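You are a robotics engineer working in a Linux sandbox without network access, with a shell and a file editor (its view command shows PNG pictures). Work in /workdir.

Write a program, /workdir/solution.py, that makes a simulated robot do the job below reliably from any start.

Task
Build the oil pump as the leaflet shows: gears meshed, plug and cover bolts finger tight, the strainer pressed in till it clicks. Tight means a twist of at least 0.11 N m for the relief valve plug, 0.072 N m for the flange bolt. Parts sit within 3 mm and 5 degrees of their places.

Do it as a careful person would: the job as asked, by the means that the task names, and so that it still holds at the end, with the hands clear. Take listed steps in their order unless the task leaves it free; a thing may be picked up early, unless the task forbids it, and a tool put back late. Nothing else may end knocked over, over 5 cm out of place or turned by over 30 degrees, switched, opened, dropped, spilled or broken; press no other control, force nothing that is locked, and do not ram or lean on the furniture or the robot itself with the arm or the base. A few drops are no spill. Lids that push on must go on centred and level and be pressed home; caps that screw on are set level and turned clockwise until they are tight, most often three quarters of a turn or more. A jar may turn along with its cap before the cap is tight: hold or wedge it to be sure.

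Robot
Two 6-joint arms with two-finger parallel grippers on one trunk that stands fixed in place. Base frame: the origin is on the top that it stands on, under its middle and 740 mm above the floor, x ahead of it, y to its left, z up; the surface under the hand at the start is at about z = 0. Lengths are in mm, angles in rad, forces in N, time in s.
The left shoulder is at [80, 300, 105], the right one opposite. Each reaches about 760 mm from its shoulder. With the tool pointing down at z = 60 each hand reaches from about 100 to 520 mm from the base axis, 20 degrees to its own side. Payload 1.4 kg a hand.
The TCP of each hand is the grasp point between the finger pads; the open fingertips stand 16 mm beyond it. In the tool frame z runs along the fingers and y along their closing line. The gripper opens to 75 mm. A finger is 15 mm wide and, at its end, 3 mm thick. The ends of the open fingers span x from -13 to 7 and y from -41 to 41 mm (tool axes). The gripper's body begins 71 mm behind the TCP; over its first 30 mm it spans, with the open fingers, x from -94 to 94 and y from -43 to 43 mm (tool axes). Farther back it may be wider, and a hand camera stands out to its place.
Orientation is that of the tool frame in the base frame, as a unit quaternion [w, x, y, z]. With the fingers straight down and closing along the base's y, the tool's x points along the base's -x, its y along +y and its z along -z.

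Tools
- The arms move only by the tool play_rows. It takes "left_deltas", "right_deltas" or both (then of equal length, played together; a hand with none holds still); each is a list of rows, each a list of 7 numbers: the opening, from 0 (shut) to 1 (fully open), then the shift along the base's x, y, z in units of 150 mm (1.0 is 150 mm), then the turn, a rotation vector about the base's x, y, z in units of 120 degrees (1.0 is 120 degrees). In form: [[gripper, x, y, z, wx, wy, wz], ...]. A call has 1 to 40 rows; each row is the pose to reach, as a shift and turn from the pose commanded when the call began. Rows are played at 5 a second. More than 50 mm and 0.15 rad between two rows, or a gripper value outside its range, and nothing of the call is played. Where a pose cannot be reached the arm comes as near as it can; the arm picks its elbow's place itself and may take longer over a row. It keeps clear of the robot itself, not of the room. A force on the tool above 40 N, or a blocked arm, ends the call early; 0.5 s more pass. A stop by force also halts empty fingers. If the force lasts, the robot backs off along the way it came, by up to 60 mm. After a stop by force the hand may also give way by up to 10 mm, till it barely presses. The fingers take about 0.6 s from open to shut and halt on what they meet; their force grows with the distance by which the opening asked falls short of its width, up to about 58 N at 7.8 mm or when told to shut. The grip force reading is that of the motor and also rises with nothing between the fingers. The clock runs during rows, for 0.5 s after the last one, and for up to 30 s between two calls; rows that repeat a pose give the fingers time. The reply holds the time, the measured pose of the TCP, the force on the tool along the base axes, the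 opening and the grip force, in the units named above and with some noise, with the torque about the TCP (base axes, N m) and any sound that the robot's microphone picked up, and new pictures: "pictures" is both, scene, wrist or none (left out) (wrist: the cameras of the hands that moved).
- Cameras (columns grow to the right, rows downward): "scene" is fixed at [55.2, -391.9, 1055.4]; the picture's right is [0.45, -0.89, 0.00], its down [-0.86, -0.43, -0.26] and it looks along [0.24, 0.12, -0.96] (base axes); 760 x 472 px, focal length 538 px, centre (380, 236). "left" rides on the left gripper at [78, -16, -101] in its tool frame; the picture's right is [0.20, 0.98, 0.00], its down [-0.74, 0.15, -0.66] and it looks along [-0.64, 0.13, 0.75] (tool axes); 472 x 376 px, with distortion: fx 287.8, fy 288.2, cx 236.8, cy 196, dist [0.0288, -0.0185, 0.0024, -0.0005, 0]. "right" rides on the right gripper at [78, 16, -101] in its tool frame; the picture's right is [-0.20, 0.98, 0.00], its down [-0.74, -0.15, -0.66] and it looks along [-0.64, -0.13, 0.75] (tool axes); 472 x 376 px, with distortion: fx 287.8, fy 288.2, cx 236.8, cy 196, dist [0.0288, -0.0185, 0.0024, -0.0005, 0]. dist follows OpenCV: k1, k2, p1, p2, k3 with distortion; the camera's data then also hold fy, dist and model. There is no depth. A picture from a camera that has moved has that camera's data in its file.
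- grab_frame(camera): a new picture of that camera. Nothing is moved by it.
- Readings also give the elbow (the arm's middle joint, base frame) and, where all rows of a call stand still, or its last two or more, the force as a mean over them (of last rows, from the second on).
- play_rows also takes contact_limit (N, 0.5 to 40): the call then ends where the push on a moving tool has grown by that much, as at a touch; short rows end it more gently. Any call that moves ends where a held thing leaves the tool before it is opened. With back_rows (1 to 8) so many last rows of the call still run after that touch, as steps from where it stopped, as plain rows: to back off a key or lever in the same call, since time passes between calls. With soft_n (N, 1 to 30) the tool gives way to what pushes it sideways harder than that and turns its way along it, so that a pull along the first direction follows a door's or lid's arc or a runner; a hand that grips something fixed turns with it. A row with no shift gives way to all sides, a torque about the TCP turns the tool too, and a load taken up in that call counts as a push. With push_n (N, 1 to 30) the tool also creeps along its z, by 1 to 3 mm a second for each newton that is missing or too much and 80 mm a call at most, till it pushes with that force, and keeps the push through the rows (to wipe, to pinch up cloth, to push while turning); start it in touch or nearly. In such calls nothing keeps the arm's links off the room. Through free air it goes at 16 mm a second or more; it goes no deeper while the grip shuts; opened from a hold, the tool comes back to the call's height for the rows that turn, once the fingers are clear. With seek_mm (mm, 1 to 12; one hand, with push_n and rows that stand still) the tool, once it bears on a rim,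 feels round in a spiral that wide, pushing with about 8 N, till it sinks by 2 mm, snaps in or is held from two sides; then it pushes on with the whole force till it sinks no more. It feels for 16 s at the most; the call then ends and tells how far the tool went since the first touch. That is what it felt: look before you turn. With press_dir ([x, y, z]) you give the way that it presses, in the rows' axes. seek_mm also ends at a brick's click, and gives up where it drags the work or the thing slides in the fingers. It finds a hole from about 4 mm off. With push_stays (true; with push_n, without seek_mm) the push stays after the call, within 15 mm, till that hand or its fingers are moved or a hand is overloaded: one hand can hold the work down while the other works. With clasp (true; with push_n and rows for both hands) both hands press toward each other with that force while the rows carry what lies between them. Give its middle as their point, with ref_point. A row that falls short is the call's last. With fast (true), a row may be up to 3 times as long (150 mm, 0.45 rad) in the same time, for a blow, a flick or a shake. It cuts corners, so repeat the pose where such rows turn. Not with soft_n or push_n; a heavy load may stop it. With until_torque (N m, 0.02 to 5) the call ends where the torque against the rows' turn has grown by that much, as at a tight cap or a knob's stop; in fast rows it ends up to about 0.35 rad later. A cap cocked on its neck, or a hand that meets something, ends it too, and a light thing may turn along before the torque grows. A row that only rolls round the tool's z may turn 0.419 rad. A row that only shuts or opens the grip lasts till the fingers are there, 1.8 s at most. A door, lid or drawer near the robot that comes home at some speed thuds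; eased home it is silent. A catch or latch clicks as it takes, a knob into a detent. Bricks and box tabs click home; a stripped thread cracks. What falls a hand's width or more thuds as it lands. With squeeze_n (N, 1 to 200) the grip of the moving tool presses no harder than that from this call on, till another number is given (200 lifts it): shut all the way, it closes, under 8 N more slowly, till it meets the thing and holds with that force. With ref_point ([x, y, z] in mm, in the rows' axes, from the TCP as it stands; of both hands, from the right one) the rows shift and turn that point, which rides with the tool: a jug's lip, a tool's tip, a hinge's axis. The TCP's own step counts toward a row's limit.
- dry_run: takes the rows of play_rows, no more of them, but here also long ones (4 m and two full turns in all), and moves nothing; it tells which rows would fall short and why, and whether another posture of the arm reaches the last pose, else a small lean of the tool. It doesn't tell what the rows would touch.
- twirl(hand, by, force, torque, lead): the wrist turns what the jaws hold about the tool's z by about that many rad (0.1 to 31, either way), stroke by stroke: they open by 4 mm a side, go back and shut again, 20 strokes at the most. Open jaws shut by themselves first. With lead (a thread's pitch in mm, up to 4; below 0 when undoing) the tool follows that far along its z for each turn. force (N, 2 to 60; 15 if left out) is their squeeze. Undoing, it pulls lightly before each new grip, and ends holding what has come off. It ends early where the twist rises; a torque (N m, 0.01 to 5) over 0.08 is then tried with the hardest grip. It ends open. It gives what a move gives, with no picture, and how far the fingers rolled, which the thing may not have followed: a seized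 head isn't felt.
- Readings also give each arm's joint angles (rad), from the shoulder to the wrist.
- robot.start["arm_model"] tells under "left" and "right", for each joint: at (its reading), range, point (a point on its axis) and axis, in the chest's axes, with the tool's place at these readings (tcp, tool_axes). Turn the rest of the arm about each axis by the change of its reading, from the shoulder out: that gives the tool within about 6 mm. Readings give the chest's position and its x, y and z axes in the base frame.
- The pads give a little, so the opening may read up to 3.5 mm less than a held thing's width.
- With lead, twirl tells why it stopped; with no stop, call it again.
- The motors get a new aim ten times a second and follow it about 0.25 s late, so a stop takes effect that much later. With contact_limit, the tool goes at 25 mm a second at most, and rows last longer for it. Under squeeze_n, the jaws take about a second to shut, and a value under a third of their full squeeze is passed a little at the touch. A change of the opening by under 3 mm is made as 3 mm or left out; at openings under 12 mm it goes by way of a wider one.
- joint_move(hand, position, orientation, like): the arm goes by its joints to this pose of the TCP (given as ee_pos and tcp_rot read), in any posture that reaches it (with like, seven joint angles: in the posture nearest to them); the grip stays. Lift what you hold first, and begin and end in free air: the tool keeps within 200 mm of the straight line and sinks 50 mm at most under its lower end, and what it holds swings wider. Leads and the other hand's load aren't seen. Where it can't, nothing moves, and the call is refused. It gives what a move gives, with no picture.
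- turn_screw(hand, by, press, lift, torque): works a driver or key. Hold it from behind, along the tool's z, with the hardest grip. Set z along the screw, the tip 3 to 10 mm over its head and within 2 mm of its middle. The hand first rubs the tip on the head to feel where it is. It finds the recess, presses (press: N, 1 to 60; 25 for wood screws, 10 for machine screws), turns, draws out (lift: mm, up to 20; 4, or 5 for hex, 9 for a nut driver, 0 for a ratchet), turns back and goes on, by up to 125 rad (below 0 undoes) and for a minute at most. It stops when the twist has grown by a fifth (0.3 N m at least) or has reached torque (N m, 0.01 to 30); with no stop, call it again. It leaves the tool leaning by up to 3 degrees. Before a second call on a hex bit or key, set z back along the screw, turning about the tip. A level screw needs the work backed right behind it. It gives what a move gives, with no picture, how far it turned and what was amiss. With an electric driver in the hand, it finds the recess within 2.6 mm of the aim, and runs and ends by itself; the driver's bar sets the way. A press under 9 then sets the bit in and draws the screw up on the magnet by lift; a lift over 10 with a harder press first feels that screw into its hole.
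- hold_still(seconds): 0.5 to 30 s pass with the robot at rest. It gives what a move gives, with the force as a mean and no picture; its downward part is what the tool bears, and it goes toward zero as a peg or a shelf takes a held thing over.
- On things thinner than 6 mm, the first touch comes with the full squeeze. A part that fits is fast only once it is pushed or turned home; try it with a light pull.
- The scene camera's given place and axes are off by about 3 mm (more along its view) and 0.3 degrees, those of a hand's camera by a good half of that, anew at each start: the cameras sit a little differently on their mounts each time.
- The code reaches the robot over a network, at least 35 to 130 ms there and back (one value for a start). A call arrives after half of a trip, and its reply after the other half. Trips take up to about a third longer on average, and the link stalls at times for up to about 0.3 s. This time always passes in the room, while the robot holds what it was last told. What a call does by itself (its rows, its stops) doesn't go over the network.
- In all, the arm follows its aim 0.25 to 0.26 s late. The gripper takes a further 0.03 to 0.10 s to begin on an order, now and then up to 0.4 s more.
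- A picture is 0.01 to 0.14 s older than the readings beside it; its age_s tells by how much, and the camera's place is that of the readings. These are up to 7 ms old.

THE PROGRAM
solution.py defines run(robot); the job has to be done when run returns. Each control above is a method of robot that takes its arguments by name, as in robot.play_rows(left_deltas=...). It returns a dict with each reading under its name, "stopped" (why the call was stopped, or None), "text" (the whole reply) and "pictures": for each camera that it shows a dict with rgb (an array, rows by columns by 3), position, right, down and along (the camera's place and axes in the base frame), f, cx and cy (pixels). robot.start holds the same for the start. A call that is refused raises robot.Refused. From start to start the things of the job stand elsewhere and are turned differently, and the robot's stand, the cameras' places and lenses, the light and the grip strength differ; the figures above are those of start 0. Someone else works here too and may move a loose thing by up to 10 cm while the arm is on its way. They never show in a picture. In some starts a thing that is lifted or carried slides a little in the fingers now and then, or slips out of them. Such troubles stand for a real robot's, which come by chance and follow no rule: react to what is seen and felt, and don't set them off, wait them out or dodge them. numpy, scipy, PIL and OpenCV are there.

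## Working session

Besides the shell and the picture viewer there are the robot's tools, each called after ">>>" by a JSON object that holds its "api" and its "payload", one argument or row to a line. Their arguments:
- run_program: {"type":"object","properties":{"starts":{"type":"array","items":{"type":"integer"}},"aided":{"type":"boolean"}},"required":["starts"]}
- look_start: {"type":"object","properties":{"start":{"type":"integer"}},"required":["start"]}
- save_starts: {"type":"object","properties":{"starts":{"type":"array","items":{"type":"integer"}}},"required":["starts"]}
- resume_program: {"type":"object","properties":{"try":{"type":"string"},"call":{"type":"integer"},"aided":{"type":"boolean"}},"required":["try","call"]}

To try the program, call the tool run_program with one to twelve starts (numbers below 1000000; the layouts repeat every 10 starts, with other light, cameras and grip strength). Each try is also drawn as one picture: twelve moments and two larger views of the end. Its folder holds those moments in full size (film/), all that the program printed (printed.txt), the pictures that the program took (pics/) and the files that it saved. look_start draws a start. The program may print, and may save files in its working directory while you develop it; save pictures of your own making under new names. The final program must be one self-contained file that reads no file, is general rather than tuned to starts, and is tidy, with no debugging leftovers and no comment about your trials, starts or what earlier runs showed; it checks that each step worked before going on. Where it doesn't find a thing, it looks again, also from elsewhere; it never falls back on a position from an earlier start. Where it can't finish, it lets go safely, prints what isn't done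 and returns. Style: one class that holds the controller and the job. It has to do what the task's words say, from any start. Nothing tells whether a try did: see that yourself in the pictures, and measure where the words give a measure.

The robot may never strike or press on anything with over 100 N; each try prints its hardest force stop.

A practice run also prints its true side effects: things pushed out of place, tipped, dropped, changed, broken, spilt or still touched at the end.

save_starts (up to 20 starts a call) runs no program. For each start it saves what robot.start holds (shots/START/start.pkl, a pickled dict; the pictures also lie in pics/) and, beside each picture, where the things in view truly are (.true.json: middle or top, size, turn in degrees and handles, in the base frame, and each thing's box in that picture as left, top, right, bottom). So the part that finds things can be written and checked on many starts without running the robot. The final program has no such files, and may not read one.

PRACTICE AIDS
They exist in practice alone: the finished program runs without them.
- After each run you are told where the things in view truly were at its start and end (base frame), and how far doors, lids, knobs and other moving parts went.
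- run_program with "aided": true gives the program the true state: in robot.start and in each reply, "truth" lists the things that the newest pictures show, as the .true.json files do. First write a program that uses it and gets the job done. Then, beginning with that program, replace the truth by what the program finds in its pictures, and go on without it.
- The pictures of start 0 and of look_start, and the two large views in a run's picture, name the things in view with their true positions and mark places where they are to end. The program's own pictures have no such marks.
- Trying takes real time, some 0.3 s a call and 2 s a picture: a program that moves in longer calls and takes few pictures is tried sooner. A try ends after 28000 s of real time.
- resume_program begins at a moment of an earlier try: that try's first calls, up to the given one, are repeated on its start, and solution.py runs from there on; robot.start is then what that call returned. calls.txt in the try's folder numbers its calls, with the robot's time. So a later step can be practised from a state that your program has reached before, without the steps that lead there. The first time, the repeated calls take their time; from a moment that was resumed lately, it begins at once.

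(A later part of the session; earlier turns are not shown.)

```bash
cd /workdir/dev; cat m3_arm.py m4_job.py
```

```text
# ---------------------------------------------------------------- the arm

JOINTS = [0, 1, 3, 4, 5, 6]
LEVER = np.array([1, 1, 1, 200, 200, 200.0])


def chain_of(start, hand):
    model, chest = start["arm_model"][hand], np.array(start["chest position"])
    axes = np.array(model["axis"])[JOINTS]
    low, high = np.array(model["range"])[JOINTS].T
    return {"at": np.array(model["at"])[JOINTS], "low": low + 0.03, "high": high - 0.03,
            "points": np.array(model["point"])[JOINTS] + chest, "axes": axes / norm(axes, axis=1)[:, None],
            "tool": frame(model["tcp"] + chest, model["tool_axes"])}


def forward(chain, angles):
    """The tool's pose(s) at joint angles, their Jacobians and the joints' places."""
    angles = np.asarray(angles, float)
    link, points, axes = pose(np.zeros(angles.shape[:-1] + (3,))), [], []
    for k, (point, axis) in enumerate(zip(chain["points"], chain["axes"])):
        points.append(link[..., :3, :3] @ point + link[..., :3, 3])
        axes.append(link[..., :3, :3] @ axis)
        link = link @ pose(point, axis * (angles[..., k, None] - chain["at"][k])) @ pose(-point)
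    tool, points, axes = link @ chain["tool"], np.stack(points, -2), np.stack(axes, -2)
    columns = np.concatenate([np.cross(axes, tool[..., None, :3, 3] - points), axes], -1)
    return tool, np.swapaxes(columns, -1, -2), points


def difference(goal, now):
    """Shift and turn, in base axes, from pose(s) to pose(s)."""
    return np.concatenate([goal[..., :3, 3] - now[..., :3, 3], twist(goal @ inv(now))[..., 3:]], -1)


def inverse(chain, goals, seed, offsets=0.0):
    """Joint readings that bring the tool to the goal(s), and by how much they miss."""
    angles = np.broadcast_to(seed, goals.shape[:-2] + (6,))
    for _ in range(40):
        tool, jacobian, _ = forward(chain, angles + offsets)
        error, jacobian = difference(goals, tool) * LEVER, jacobian * LEVER[:, None]
        if abs(error).max() < 0.01:
            break
        turned = np.swapaxes(jacobian, -1, -2)
        step = np.linalg.solve(turned @ jacobian + 30 * np.eye(6), turned @ error[..., None])[..., 0]
        step /= np.maximum(1, abs(step).max(-1, keepdims=True) / 0.4)
        angles = np.clip(angles + step, chain["low"], chain["high"])
    return angles, norm(error, axis=-1)


def heading(yaw, lean=0.0):
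    """Tool orientation(s): fingers down, the camera behind them as seen along `yaw`, leaning out that way."""
    yaw, lean = np.broadcast_arrays(yaw, lean)
    return flat(0, 0, 0, yaw) @ pose(turn=np.stack([0 * lean, np.pi - lean, 0 * lean], -1))

# ---------------------------------------------------------------- the job

ROW_UNITS = np.array([150, 150, 150] + [rad(120)] * 3)
ROCKING = np.array([-0.016, -0.024, -0.008])
TIP = (2.5, 0, 16)
CONVINCING = 0.5
# How far a thing may be from where it is thought: before calibration, standing on the bench, just after a look.
UNSURE, ON_BENCH, STEADY = [30, 30, 15, 0.06, 0.06, 0.2], [15, 15, 3, 0.013, 0.013, 0.3], [1.5, 1.5, 0.8, 0.005, 0.005, 0.02]
HELD = [1.0, 0.6, 0.25, 0.008, 0.02, 0.05]
# For each part: its width in the fingers, how high the fingertips come on it, and the turn that leaves it the same.
GRIPS = {"spindle": (12, 30, 0), "drive gear": (40.2, 42, PITCH), "idler gear": (40.2, 15, PITCH),
         "plunger": (15.7, 13, 0), "spring": (13.7, 15, 0), "plug": (22, 11, np.pi / 3), "dowel": (10, 11, 0),
         "cover": (28, 10, 2 * np.pi), "bolt": (13, 20, np.pi / 3), "strainer": (57, 58, 0)}
# The leaflet's steps: the part, its axis on the pump, and the height of its foot at the hole's mouth, when let go and at home.
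STEPS = ([("spindle", IDLER_AXIS, FLOOR, 36, 28), ("drive gear", DRIVE_AXIS, FLOOR, 33, 18), ("idler gear", IDLER_AXIS, DECK, 60, FLOOR),
          ("plunger", TOWER, DECK, 62, 15), ("spring", TOWER, DECK, 60, 37), ("plug", TOWER, DECK, DECK, 64)]
         + [("dowel", at, DECK, 64, 60) for at in DOWEL_HOLES] + [("cover", (0, 0), DECK + 8, DECK, DECK)]
         + [("bolt", at, DECK + LID, DECK, 64) for at in BOLT_HOLES] + [("strainer", BOSS, DECK + BOSS_TOP, 86, 84)])
# For each thread: its pitch, and the twist above friction (N m) that it is brought to.
THREADS = {"plug": (1.5, 0.25), "bolt": (1.25, 0.33)}
# Where a part is aimed beside its hole, one try after the other.
FEELING = [(0, 0), (0, 0), (-1.5, 0), (1.5, 0), (0, 1.3), (0, -1.3), (-3, 0), (3, 0)]


def need(condition, trouble):
    if not condition:
        raise RuntimeError(trouble)


def grip_axis(kind):
    return np.array([*(BOSS if kind == "cover" else (0, 0)), GRIPS[kind][1]])


def grip_on(kind, turn, lean):
    """Tool pose(s) that hold a part, in the part's axes."""
    reach = 2.5 + 3 * np.sin(lean)
    return (pose(grip_axis(kind) + np.multiply.outer((FRONT - reach) * np.sin(lean), [0, 0, 1])) @ heading(turn, lean)
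            @ pose(np.multiply.outer(reach, [-1, 0, 0]) - [0, 0, 16]))


class PumpBuilder:
    """Moves the right arm, keeps track of every thing and works through the leaflet."""

    def __init__(self, robot):
        self.robot, self.state = robot, robot.start
        self.chain = chain_of(robot.start, "right")
        self.hub = self.chain["points"][0, :2]
        picture = robot.start["pictures"]["right"]
        self.mount = inv(self.reading()) @ frame(picture["position"], [picture[k] for k in ("right", "down", "along")])
        self.offsets, self.bench, self.white, self.view = np.zeros(6), 0.0, None, None
        self.aim, self.doubt, self.opening, self.clicked = self.angles(), 0.5, 1.0, False
        self.stands = {"hand": self.reading()}
        self.parts = [{"kind": kind, "on": block, "at": pose(place)} for block in STOCK for kind, place, _ in STOCK[block]]
        self.parts += [{"kind": kind, "on": kind, "at": pose()} for kind in ("idler gear", "cover")]

    # ------------------------------------------------------------ moving

    def reading(self):
        return pose(self.state["right_ee_pos"], Rotation.from_quat(np.roll(self.state["right_tcp_rot"], -1)).as_rotvec())

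    def angles(self):
        return inverse(self.chain, self.reading(), np.array(self.state["right_joint angles"])[JOINTS])[0]

    def tool_at(self, angles):
        """Where the tool truly is at these joint readings."""
        return forward(self.chain, angles + self.offsets)[0]

    def solve(self, goals):
        """Joint readings for true tool pose(s), and by how much they miss."""
        seed = np.tile(self.chain["at"] * [0, 1, 1, 1, 1, 0], goals.shape[:-2] + (1,))
        seed[..., 0] = self.bearing(goals)
        return inverse(self.chain, goals, seed, self.offsets)

    def bearing(self, where):
        return np.arctan2(where[..., 1, 3] - self.hub[1], where[..., 0, 3] - self.hub[0])

    def play(self, path, opening=None, look=False, **limits):
        """Runs through joint readings, five a second. Tells whether nothing stopped it."""
        self.opening = self.opening if opening is None else float(np.clip(opening, 0, 1))
        for first in range(0, len(path), 40):
            some = path[first:first + 40]
            steps = difference(forward(self.chain, some)[0], forward(self.chain, self.aim)[0]) / ROW_UNITS
            pictures = "wrist" if look and first + 40 >= len(path) else "none"
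            self.state = self.robot.play_rows(right_deltas=[[self.opening] + row for row in steps.tolist()],
                                              pictures=pictures, **limits)
            self.aim = some[-1]
            self.clicked |= "snap" in str(self.state.get("heard"))
            if self.state["stopped"]:
                self.aim, self.doubt = self.angles(), 0.9
                break
        if look:
            self.take_in((self.state["pictures"] or self.robot.grab_frame(camera="right")["pictures"])["right"])
        return not self.state["stopped"]

    def ramp(self, start, end):
        """A smooth way between two sets of joint readings."""
        tools = forward(self.chain, np.linspace(start, end, 9))[0]
        steps = difference(tools[1:], tools[:-1])
        rows = 1 + int(8 * np.pi / 2 * max(norm(steps[:, :3], axis=1).max() / 44, norm(steps[:, 3:], axis=1).max() / 0.13,
                                           abs(end - start).max() / 8 / 0.16))
        return start + np.outer(1 - np.cos(np.linspace(0, np.pi, rows + 1)[1:]), end - start) / 2

    def room(self, angles, width, but=None):
        """How far the hand, its load and the forearm stay from everything at these joint readings."""
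        tools, _, joints = forward(self.chain, angles + self.offsets)
        balls = np.concatenate([hand_balls(width)] + [np.c_[piece["corners"][::2], np.zeros(len(piece["corners"][::2]))]
                                                      for piece in bulk(self.pieces("hand"))])
        forearm = [joints[:, 2] + share * (joints[:, 3] - joints[:, 2]) for share in (0.5, 0.75, 1.0)]
        centres = np.concatenate([carry(tools, balls[:, :3]), np.stack(forearm, 1), joints[:, 4:]], 1)
        radii = np.r_[balls[:, 3], [55] * 5]
        gaps = [(centres[..., 2] - radii).min(1) - self.bench, clearance(centres, radii, MAST)]
        for stand, where in self.stands.items():
            if stand != "hand" and self.pieces(stand, but):
                gaps.append(clearance(carry(inv(where), centres), radii, shape(bulk(self.pieces(stand, but)))))
        return np.min(gaps, axis=0)

    def strain(self, goals, width, but=None, above=15):
        """How awkward each tool pose is, together with the pose some way above it; 100 or more rules it out."""
        total = 0
        for poses in (goals, pose([0, 0, above]) @ goals):
            angles, miss = self.solve(poses)
            margin = np.minimum(angles - self.chain["low"], self.chain["high"] - angles).min(1)
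            total = (total + 100 * (miss > 0.3) + 150 * np.maximum(0.1 - margin, 0) + 1.5 * abs(angles[:, 5])
                     + 8 * np.maximum(0.6 - angles[:, 2], 0) + 200 * np.maximum(-self.room(angles, width, but) - 1.5, 0) ** 0.5)
        return total

    def travel(self, goal, **options):
        """Moves to a tool pose over whatever is in the way."""
        def lifted(angles, height):
            tool = self.tool_at(angles)
            return self.solve(pose([0, 0, max(height - tool[2, 3], 0)]) @ tool)[0]

        end, width, best = self.solve(goal)[0], 75 * max(self.opening, options.get("opening", 0)), -np.inf
        for height in (None, 80, 110, 140, 175, 210):
            stops = [self.aim] + ([lifted(self.aim, height), lifted(end, height)] if height else []) + [end]
            way = np.concatenate([self.ramp(a, b) for a, b in zip(stops, stops[1:])])
            fine = np.r_[[self.aim], (np.r_[[self.aim], way[:-1]] + way) / 2, way]
            gaps, places = self.room(fine, width), self.tool_at(fine)[:, :3, 3]
            needed = np.min([gaps[k] - 2 + 0.25 * norm(places - places[k], axis=1) for k in (0, -1)], axis=0)
            spare = (gaps - np.minimum(needed, 25)).min()
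            if spare > best:
                best, path = spare, way
            if best >= 0:
                break
        return self.play(path, **options)

    def line(self, goal, step):
        """Tool poses on the straight way to a goal."""
        start = self.tool_at(self.aim)
        change = difference(goal, start)
        shares = np.linspace(0, 1, 2 + int(norm(change * LEVER) / step))[1:, None]
        return pose(start[:3, 3] + shares * change[:3], shares * change[3:]) @ pose(-start[:3, 3]) @ start

    def steer(self, goals, pivot, rocking, **options):
        """Follows tool poses while rocking about a point on the tool, which keeps the joints from sticking."""
        sizes = np.broadcast_to(rocking, len(goals)) * (-1) ** np.arange(len(goals))
        turns = np.outer(sizes, carry(flat(0, 0, 0, self.bearing(goals[0])), [ROCKING])[0])
        points = carry(goals, [pivot])[:, 0]
        return self.play(self.solve(pose(points, turns) @ pose(-points) @ goals)[0], **options)

    def glide(self, goals, pivot=TIP, **options):
        """Follows tool poses through free air, comes to rest at the last and learns how far the arm trails."""
        rocking = np.r_[np.full(len(goals), 0.7), np.linspace(1.5, 0, 9)]
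        if not self.steer(np.r_[goals, [goals[-1]] * 9], pivot, rocking, **options):
            return False
        self.aim = self.aim + self.doubt * (self.angles() - self.aim)
        self.doubt = max(0.2, self.doubt / 2)
        return True

    def settle(self, goal, within=np.inf, pivot=TIP, step=5, **options):
        """Goes straight to a pose, again and again while the tool rests too far from it."""
        for again in range(6):
            need(self.glide(self.line(goal, step), pivot, **options), "the hand met something")
            if norm(difference(self.tool(), goal)[:3]) < within * (1 + again / 8):
                break

    def rise(self, height, step=7, rocking=0, **options):
        return self.steer(self.line(pose([0, 0, height]) @ self.tool_at(self.aim), step), TIP, rocking, **options)

    def tool(self):
        return self.tool_at(self.angles())

    def take_in(self, picture):
        self.view = develop(picture, self.white)
        self.white = self.view["white"]
        self.view.update(angles=self.angles(), width=self.state["right_gripper_width"])

    def park_left(self):
        """Draws the idle hand back beside its own base."""
        base = chain_of(self.robot.start, "left")["points"][0]
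        shift = (base + [150, 90, 0] - self.state["left_ee_pos"]) * [1, 1, 0]
        rows = [[1.0, *(shift * share / 150).tolist(), 0.0, 0.0, 0.0] for share in np.linspace(0, 1, 13)[1:]]
        self.state = self.robot.play_rows(left_deltas=rows, pictures="none")

    # ------------------------------------------------------------ seeing

    def pieces(self, stand, but=None):
        """A stand with the parts that it carries."""
        parts = [part for part in self.parts if part["on"] == stand]
        own = list(STANDS.get(stand, []))
        if stand == "pump" and not any(part["kind"] == "cover" for part in parts):
            own += OPEN_DECK
        return own + [piece for part in parts if part is not but for piece in moved(PARTS[part["kind"]], part["at"])]

    def camera(self, view):
        return self.tool_at(view["angles"]) @ self.mount

    def screens(self, view, but=None):
        """What may hide things in a view: the gripper and the known stands."""
        screens, back = [(shape(bulk(gripper(view["width"]))), inv(self.mount))], inv(self.camera(view))
        for stand, where in self.stands.items():
            if stand != but and self.pieces(stand):
                screens.append((shape(bulk(self.pieces(stand))), inv(self.mount) if stand == "hand" else back @ where))
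        return screens

    def match(self, view, stand, guess, slack, spread, but=None):
        """The pose of a stand in one view, sought `slack` mm around a guess, and how well it shows."""
        doubtful = bulk(moved(PARTS[but["kind"]], but["at"])) if but else []
        model, screens, camera = shape(self.pieces(stand, but) + doubtful), self.screens(view, stand), self.camera(view)
        prior = start = inv(camera) @ guess
        size = norm(model["points"][:, :2], axis=1).max()
        while slack > 1:
            steps, pixels = np.linspace(-slack, slack, 9), slack / 4 * view["focal"][0] / norm(prior[:3, 3])
            poses = start @ flat(*grid(steps, steps, steps[1::3] / 2, steps[1:-1] / size).T)
            start = poses[rate(view, model, start, poses, screens, max(0.6 * pixels, 0.8)).argmax()]
            slack /= 4
        fit, share, count = refine(view, model, start, screens, prior, spread)
        return camera @ fit, share * min(1, count / 60)

    def upright(self, where):
        return flat(*where[:2, 3], self.bench, yaw_of(where))

    def find(self, stand, views, centre, reach, spread=ON_BENCH):
        """Seeks a stand anywhere in some views. Tells whether it is now known."""
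        self.stands.pop(stand, None)
        for view in views:
            view["camera"] = pose([0, 0, -self.bench]) @ self.camera(view)
            view["free"] = unhidden(view, self.screens(view))
        model = shape(self.pieces(stand))
        size = norm(model["points"][:, :2], axis=1).max()
        cell = 1.5 if size < 30 else 2.5
        turns = np.arange(0, PITCH if stand == "idler gear" else 2 * np.pi, max(1.3 * cell / size, 0.04))
        best = 0.0
        for _, guess in sweep(views, model, centre, reach, cell, turns):
            guess = self.upright(guess)
            seen = [len(showing(v, model, inv(self.camera(v)) @ guess, self.screens(v))[0])
                    / norm((inv(self.camera(v)) @ guess)[:3, 3]) for v in views]
            where, share = self.match(views[np.argmax(seen)], stand, guess, 6, spread)
            if share > best:
                best, found = share, where
        if best > CONVINCING:
            self.stands[stand] = found
        return best > CONVINCING

    def fit_mount(self, views):
        """Finds the camera's true place from the outline of the open fingers."""
        model, given, places = shape(gripper(views[0]["width"])), inv(self.mount), []
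        poses = given @ pose(grid(*[np.arange(-9, 9.1, 1.5)] * 3))
        start = poses[sum(rate(view, model, given, poses, []) for view in views[:3]).argmax()]
        for view in views:
            places.append(inv(refine(view, model, start, [], given, [5, 5, 5, 1e-5, 1e-5, 1e-5])[0])[:3, 3])
        self.mount[:3, 3] = np.median(places, axis=0)

    def fit_joints(self, sightings):
        """Finds the joints' offsets from (joint readings, pose of the pump in the camera)."""
        angles, seen = map(np.array, zip(*sightings))

        def misses(x):
            pumps = forward(self.chain, angles + np.r_[0, x[:5]])[0] @ self.mount @ seen @ pose([0, 0, DECK])
            return np.r_[(difference(pumps, flat(*x[5:]) @ pose([0, 0, DECK])) * LEVER).ravel(), x[:5] / 0.04, x[7] / 8]

        pump = self.stands["pump"]
        x = least_squares(misses, np.r_[self.offsets[1:], pump[:3, 3], yaw_of(pump)], loss="soft_l1", x_scale="jac").x
        self.offsets, self.bench, self.stands["pump"] = np.r_[0, x[:5]], x[7], flat(*x[5:])
        return misses(x)

    def see(self, stand, slack=0, but=None):
        """Brings a stand's pose up to date from the newest picture. Tells whether it shows there."""
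        guess, spread = (self.upright(self.stands[stand]), ON_BENCH) if slack else (self.stands[stand], STEADY)
        where, share = self.match(self.view, stand, guess, slack or 1.5, spread, but)
        if share > CONVINCING:
            self.stands[stand] = where
        self.note("see", stand, share, difference(where, guess))
        return share > CONVINCING

    def see_part(self, part, spread, slack=0.0, turns=(0,)):
        """Fits one part's pose on its stand, about the point where it is gripped. Tells how well it shows."""
        view, stand, middle = self.view, part["on"], pose(grip_axis(part["kind"]))
        base = inv(self.mount) if stand == "hand" else inv(self.camera(view)) @ self.stands[stand]
        others = bulk(self.pieces(stand, part))
        screens = self.screens(view, stand) + ([(shape(others), base)] if others else [])
        model, prior = shape(moved(PARTS[part["kind"]], inv(middle))), base @ part["at"] @ middle
        steps = np.linspace(-slack, slack, 1 + 2 * int(np.ceil(slack / 0.7)))
        poses = prior @ flat(*grid(steps, steps, [0], turns).T)
        fit, share, count = refine(view, model, poses[rate(view, model, prior, poses, screens).argmax()], screens, prior,
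                                   spread, (3, 2, 1.5, 1.5))
        part["at"] = inv(base) @ fit @ inv(middle)
        self.note("part", part["kind"], share, twist(inv(prior) @ fit), count)
        return share * min(1, count / 20)

    def note(self, *what):
        pass

    # ------------------------------------------------------------ getting to know the bench

    def look_around(self, radius, height, lean, bearings):
        views = []
        for bearing in rad(bearings):
            place = self.hub + radius * np.array([np.cos(bearing), np.sin(bearing)])
            self.play(self.ramp(self.aim, self.solve(pose([*place, height]) @ heading(bearing, rad(lean)))[0]), look=True)
            views.append(self.view)
        return views

    def survey(self):
        views = self.look_around(240, 190, 14, (-14, 14, 42))
        self.fit_mount(views)
        for view in views[::-1]:
            if self.find("pump", [view], (350, -200), 330, UNSURE):
                break
        pump, sightings = self.stands["pump"], []
        for roll, lean in ((0, 25), (50, 25), (70, 0), (0, 5), (-70, 0), (-50, 25)):
            yaw = self.bearing(pump) + rad(roll)
            self.travel(pose([*pump[:2, 3], 130]) @ flat(0, 0, 0, yaw) @ pose([25, 0, 0]) @ heading(0, rad(lean)), look=True)
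            where, share = self.match(self.view, "pump", self.stands["pump"], 24, UNSURE)
            if share > 0.7:
                sightings.append((self.view["angles"], inv(self.camera(self.view)) @ where))
                self.fit_joints(sightings)
        self.note("calibrated", np.degrees(self.offsets), self.bench, self.mount[:3, 3])
        views += self.look_around(310, 190, 20, (-20, 10, 40, 62)) + self.look_around(150, 160, 0, (60, 30))
        for stand in ("bolt block", "parts block", "leaflet", "cover", "idler gear"):
            self.note("found", stand, self.find(stand, views, (380, -180), 400), self.stands.get(stand, pose())[:3, 3])
```

```bash
cd /workdir/dev; cat m5_run.py
```

```text
    def seek(self, stand):
        """Looks all over the bench for a stand whose place is not known."""
        for radius, lean, bearings in ((310, 20, (-20, 10, 40, 62)), (150, 0, (60, 30, 0, -30)), (360, 30, (-10, 20, 50))):
            self.rise(max(150 - self.tool()[2, 3], 0), 25)
            if self.find(stand, self.look_around(radius, 190, lean, bearings), (380, -180), 450):
                return
        need(False, f"the {stand} is not to be seen")

    # ------------------------------------------------------------ taking a part

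    def where(self, part):
        return (self.tool() if part["on"] == "hand" else self.stands[part["on"]]) @ part["at"]

    def plan_grip(self, part, seat):
        """The turn and lean of the hand that suit both the part's place and its seat on the pump."""
        kind = part["kind"]
        width, _, period = GRIPS[kind]
        source, target = self.where(part), self.stands["pump"] @ seat
        step = period if 0 < period < 2 else rad(15)
        turns, leans = grid(np.arange(0, 2 * np.pi - 0.01, step), rad([0, 7, 14, 20, 25, 30, 35, 40])).T
        near = abs(wrap(turns + yaw_of(source) - self.bearing(source))) < rad(100)
        turns, leans = turns[near], leans[near]
        there = turns if period > 2 else np.full(len(turns), self.bearing(target) - yaw_of(target))
        cost = (14 * leans + self.strain(source @ grip_on(kind, turns, leans), min(width + 12, 75), part, 25)
                + self.strain(target @ grip_on(kind, there, leans), width, part, 12))
        self.note("grip", kind, np.degrees([turns[cost.argmin()], leans[cost.argmin()]]), cost.min())
        return turns[cost.argmin()], leans[cost.argmin()]

    def come_over(self, part, seat):
        """Brings the open hand above a part, following its stand if that has been moved."""
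        stand = part["on"]
        for _ in range(4):
            if stand not in self.stands:
                self.seek(stand)
            goal = self.where(part) @ grip_on(part["kind"], *self.plan_grip(part, seat))
            self.travel(goal @ pose([0, 0, max(45, 115 - goal[2, 3]) / goal[2, 2]]), opening=1.0, look=True)
            if self.see(stand, 12):
                return
            self.note("MOVED", stand, self.find(stand, [self.view], self.stands[stand][:2, 3], 130))
        need(False, f"the {stand} is not where it was")

    def take(self, part, seat):
        kind, stand = part["kind"], part["on"]
        width, _, period = GRIPS[kind]
        self.come_over(part, seat)
        turn, lean = self.plan_grip(part, seat)
        if stand != kind and period:
            self.see_part(part, [0.3, 0.3, 0.2, 0.003, 0.003, 1], turns=np.linspace(-period / 2, period / 2, 13))
            turn, lean = self.plan_grip(part, seat)
        grip = grip_on(kind, turn, lean)
        need(self.travel(pose([0, 0, 16]) @ self.where(part) @ grip, opening=(width + 12) / 75), "the hand met something")
        self.settle(pose([0, 0, 14]) @ self.where(part) @ grip, look=True)
        need(self.see(stand, 4), f"the {stand} has moved")
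        if stand != kind and period:
            self.see_part(part, [0.3, 0.3, 0.2, 0.003, 0.003, 1], turns=np.linspace(-period / 2, period / 2, 13))
        self.settle(self.where(part) @ grip, 1.3)
        self.play(self.aim[None], opening=0.0, look=True)
        self.see(stand)
        self.note("shut", self.state["right_gripper_width"], self.state["right_finger_force"], twist(inv(self.where(part) @ grip) @ self.tool()))
        need(self.holds(part), f"the fingers did not shut on the {kind}")
        sunk = BLOCK_TOP - part["at"][2, 3] if stand != kind else 0
        part.update(at=inv(self.tool()) @ self.where(part) @ flat(0, 0, 0, turn if period < 2 else 0), on="hand")
        self.see_part(part, HELD, 1.4)
        self.doubt = 0.5
        self.rise(sunk + 6, 3, 0.7)
        self.rise(20, look=True)
        self.see_held(part)

    def holds(self, part):
        return -4 < self.state["right_gripper_width"] - GRIPS[part["kind"]][0] < 1

    def see_held(self, part):
        """Checks that the part is still in the fingers, and measures how it sits there."""
        need(self.holds(part), f"the {part['kind']} has left the fingers")
        self.see_part(part, HELD, 0.7)

    # ------------------------------------------------------------ fitting a part

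    def seat_for(self, kind, axis, height):
        """The pose of a part at the mouth of its hole; the idler is turned to mesh with the drive gear."""
        drive = next(part for part in self.parts if part["kind"] == "drive gear")
        return flat(*axis, height, PITCH / 2 - yaw_of(drive["at"]) if kind == "idler gear" else 0)

    def handiest(self, part, seat):
        """Of the turns in which the held part fits its seat, the one that suits the arm best."""
        width, _, period = GRIPS[part["kind"]]
        seats = seat @ flat(0, 0, 0, np.arange(0, 2 * np.pi - 0.01, period or rad(15)))
        return seats[self.strain(self.stands["pump"] @ seats @ inv(part["at"]), width, part, 12).argmin()]

    def over(self, part, seat, height):
        """The tool's pose with the held part some way above a seat."""
        return self.stands["pump"] @ seat @ pose([0, 0, height]) @ inv(part["at"])

    def off(self, part, seat):
        return twist(inv(self.stands["pump"] @ seat) @ self.where(part))

    def hover(self, part, seat):
        for _ in range(3):
            self.settle(self.over(part, seat, 3.5), pivot=part["at"][:3, 3], look=True)
            need(self.see("pump", 3), "the pump is not to be seen")
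            self.see_held(part)
            self.note("hover", self.off(part, seat))
            if norm(self.off(part, seat)[:2]) < 1.3:
                break

    def sink(self, part, seat, depth):
        """Rocks the held part down into its hole. Tells how deep it went."""
        line = self.line(self.over(part, seat, -depth), 1.0)
        self.steer(np.r_[line, [line[-1]] * 3], part["at"][:3, 3], np.r_[np.ones(len(line)), 0.7, 0.4, 0], look=True)
        need(self.holds(part), f"the {part['kind']} has left the fingers")
        self.see("pump")
        self.note("sunk", depth, self.off(part, seat), self.state["right_force"])
        return -self.off(part, seat)[2]

    def insert(self, part, seat, depth):
        """Carries the held part to the pump and leads it so deep into its hole."""
        kind = part["kind"]
        self.travel(self.over(part, seat, max(DECK - seat[2, 3], 0) + 14), look=True)
        self.see("pump", 8)
        self.see_held(part)
        for aside in FEELING:
            self.hover(part, seat)
            aim = seat @ pose([*aside, 0])
            if (depth < 9 or self.sink(part, aim, 6) > 3) and self.sink(part, aim, depth + 2.5 * (kind in THREADS)) > depth - 3:
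                return
        need(False, f"the {kind} does not go in")

    def press_home(self, part, seat, depth):
        """Pushes the held part on till it clicks."""
        self.clicked = False
        for beyond in (7, 11, 15, 19):
            if not self.clicked:
                self.sink(part, seat, depth + beyond)
        self.steer(self.line(self.over(part, seat, -depth - 1), 2), TIP, 0)
        need(self.clicked, "the strainer does not click")

    def let_go(self, part, rest):
        self.play(self.aim[None], opening=(GRIPS[part["kind"]][0] + 8) / 75)
        part.update(on="pump", at=rest)
        self.doubt = 0.5
        self.rise(32, look=True)

    def shows_colour(self, part, heights):
        """The share of points on a part's axis, at these heights on the pump, that have its colour."""
        points = carry(inv(self.camera(self.view)) @ self.stands["pump"], [(*part["at"][:2, 3], z) for z in heights])
        colours = read(self.view["colours"], project(self.view, points))
        return np.mean(likeness(colours, shape(PARTS[part["kind"]])["colours"][0]) > 0.3)

    def check_seat(self, part):
        """Makes sure from the newest picture that a part has come to rest where it should."""
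        kind, rest = part["kind"], part["at"]
        need(self.see("pump", 4, part), "the pump is not to be seen")
        if kind in ("plunger", "spring"):
            self.note("proud", self.shows_colour(part, range(78, 88)))
            return need(self.shows_colour(part, range(78, 88)) < 0.3, f"the {kind} stands out of the tower")
        reach = min(GRIPS[kind][2] / 2, 0.06 if kind == "cover" else 1)
        share = self.see_part(part, [0.6, 0.6, 1.5, 0.005, 0.005, 0.01 + reach], 0.7, np.linspace(-reach, reach, 13 if reach else 1))
        self.note("seated", share, twist(inv(rest) @ part["at"]))
        need(share > 0.4 and norm(part["at"][:3, 3] - rest[:3, 3]) < 2.5, f"the {kind} is not in its seat")

    # ------------------------------------------------------------ screwing

    def round_head(self, part, angles):
        """Upright tool pose(s) on a screw's head, turned by angles from the arm's plane."""
        head = self.where(part) @ pose(grip_axis(part["kind"]))
        return pose(head[:3, 3]) @ heading(self.bearing(head) + angles) @ pose([-1.5, 0, -16])

    def roll(self, part):
        """The angle of round_head at which the hand stands."""
        return wrap(yaw_of(self.tool()) + np.pi - self.bearing(self.where(part)))

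    def wind_back(self, part):
        """Turns the open fingers back to a pair of flats, measures the head and shuts the fingers on it."""
        def flats(limit):
            return limit - (limit + self.bearing(self.where(part)) - yaw_of(self.where(part))) % (np.pi / 3)

        start, now = flats(rad(100)), self.roll(part)
        self.play(self.aim[None], opening=(1.16 * GRIPS[part["kind"]][0] + 9) / 75)
        self.glide(self.round_head(part, np.linspace(now, start, 2 + int(abs(start - now) / 0.115))[1:]), look=True)
        self.see("pump", 3, part)
        self.see_part(part, [0.2, 0.2, 1.0, 0.002, 0.002, 1], turns=np.linspace(-0.5, 0.5, 13))
        goal = self.round_head(part, flats(min(start + rad(30), rad(106))))
        miss = twist(inv(goal) @ self.tool())
        if norm(miss * [0.6, 0.5, 1, 0, 0, 12]) > 1.4:
            self.settle(goal, 1.5, step=20)
        self.play(self.aim[None], opening=0.0)
        return miss

    def turn_head(self, part, by, step, **limits):
        """Turns the gripped head clockwise. Returns how far it went."""
        before, start = self.roll(part), self.tool_at(self.aim)
        angles = np.r_[np.linspace(0, by, 2 + int(by / step))[1:], by, by]
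        axis, lead = self.where(part)[:3, 3], THREADS[part["kind"]][0] / (2 * np.pi)
        self.steer(flat(*axis[:2], axis[2] - lead * angles, -angles) @ pose(-axis) @ start, TIP, 0, **limits)
        turned = before - self.roll(part)
        part["at"] = part["at"] @ flat(0, 0, -lead * turned, -turned)
        return turned

    def stroke_head(self, part, frictions):
        """One stroke of the hand. Tells whether the screw is now tight."""
        end, wanted = rad(-88), THREADS[part["kind"]][1]
        self.turn_head(part, self.roll(part) - end, 0.14, until_torque=0.17)
        if not self.state["stopped"]:
            frictions.append(self.state["right_wrist_torque"][2])
            return False
        width, grown, most = self.state["right_gripper_width"], 0.0, 0.0
        while self.roll(part) > end and self.turn_head(part, rad(5 if grown > 0.1 else 12), 0.1) > rad(-3):
            grown = self.state["right_wrist_torque"][2] - np.median(frictions or [0.1])
            most = max(most, grown)
            self.note("twist", grown, self.state["right_gripper_width"])
            if most > wanted or (most > 0.2 and self.state["right_gripper_width"] > width + 0.5):
                return True
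        return False

    def tighten(self, part, home, strokes=24):
        """Screws a plug or bolt down, stroke by stroke, till it is tight."""
        kind, frictions, top = part["kind"], [], part["at"][2, 3]
        self.travel(pose([0, 0, 18]) @ self.round_head(part, 0), opening=(1.16 * GRIPS[kind][0] + 9) / 75)
        self.settle(self.round_head(part, 0), 2)
        for count in range(strokes):
            miss = self.wind_back(part)
            height, width = part["at"][2, 3], self.state["right_gripper_width"]
            need(count < 6 or height < top - 1.2, f"the {kind} has not caught its thread")
            tight = self.stroke_head(part, frictions)
            self.note("stroke", count, height, width, miss, frictions[-1:], self.state["right_force"])
            if tight and height < home + 2.2:
                self.turn_head(part, rad(-3), 0.1)
                self.let_go(part, part["at"])
                return
        self.let_go(part, part["at"])
        need(strokes < 24, f"the {kind} does not get tight")

    # ------------------------------------------------------------ the whole job

    def fit(self, kind, axis, mouth, loose, home):
        """One step of the leaflet."""
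        part = next(part for part in self.parts if part["kind"] == kind and part["on"] != "pump")
        seat = self.seat_for(kind, axis, mouth)
        for again in range(4):
            try:
                self.take(part, seat)
                break
            except RuntimeError as trouble:
                self.note("TROUBLE", trouble)
                need(again < 3 and part["on"] != "hand", trouble)
                self.play(self.aim[None], opening=(GRIPS[kind][0] + 12) / 75)
                self.rise(40)
        seat = self.handiest(part, seat)
        self.insert(part, seat, mouth - loose)
        if kind == "strainer":
            self.press_home(part, seat, mouth - loose)
        self.let_go(part, pose([0, 0, (loose if kind in THREADS else home) - mouth]) @ seat)
        self.check_seat(part)
        if kind == "bolt":
            cover = next(part for part in self.parts if part["kind"] == "cover")
            self.see("pump", 2, cover)
            self.see_part(cover, [1, 1, 0.3, 0.002, 0.002, 0.05], 0.7, np.linspace(-0.04, 0.04, 9))
            self.see("pump")
        if kind in THREADS:
            self.tighten(part, home)

    def build(self):
        self.park_left()
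        self.survey()
        for step in STEPS:
            self.fit(*step)
        self.rise(40)


def run(robot):
    PumpBuilder(robot).build()
```

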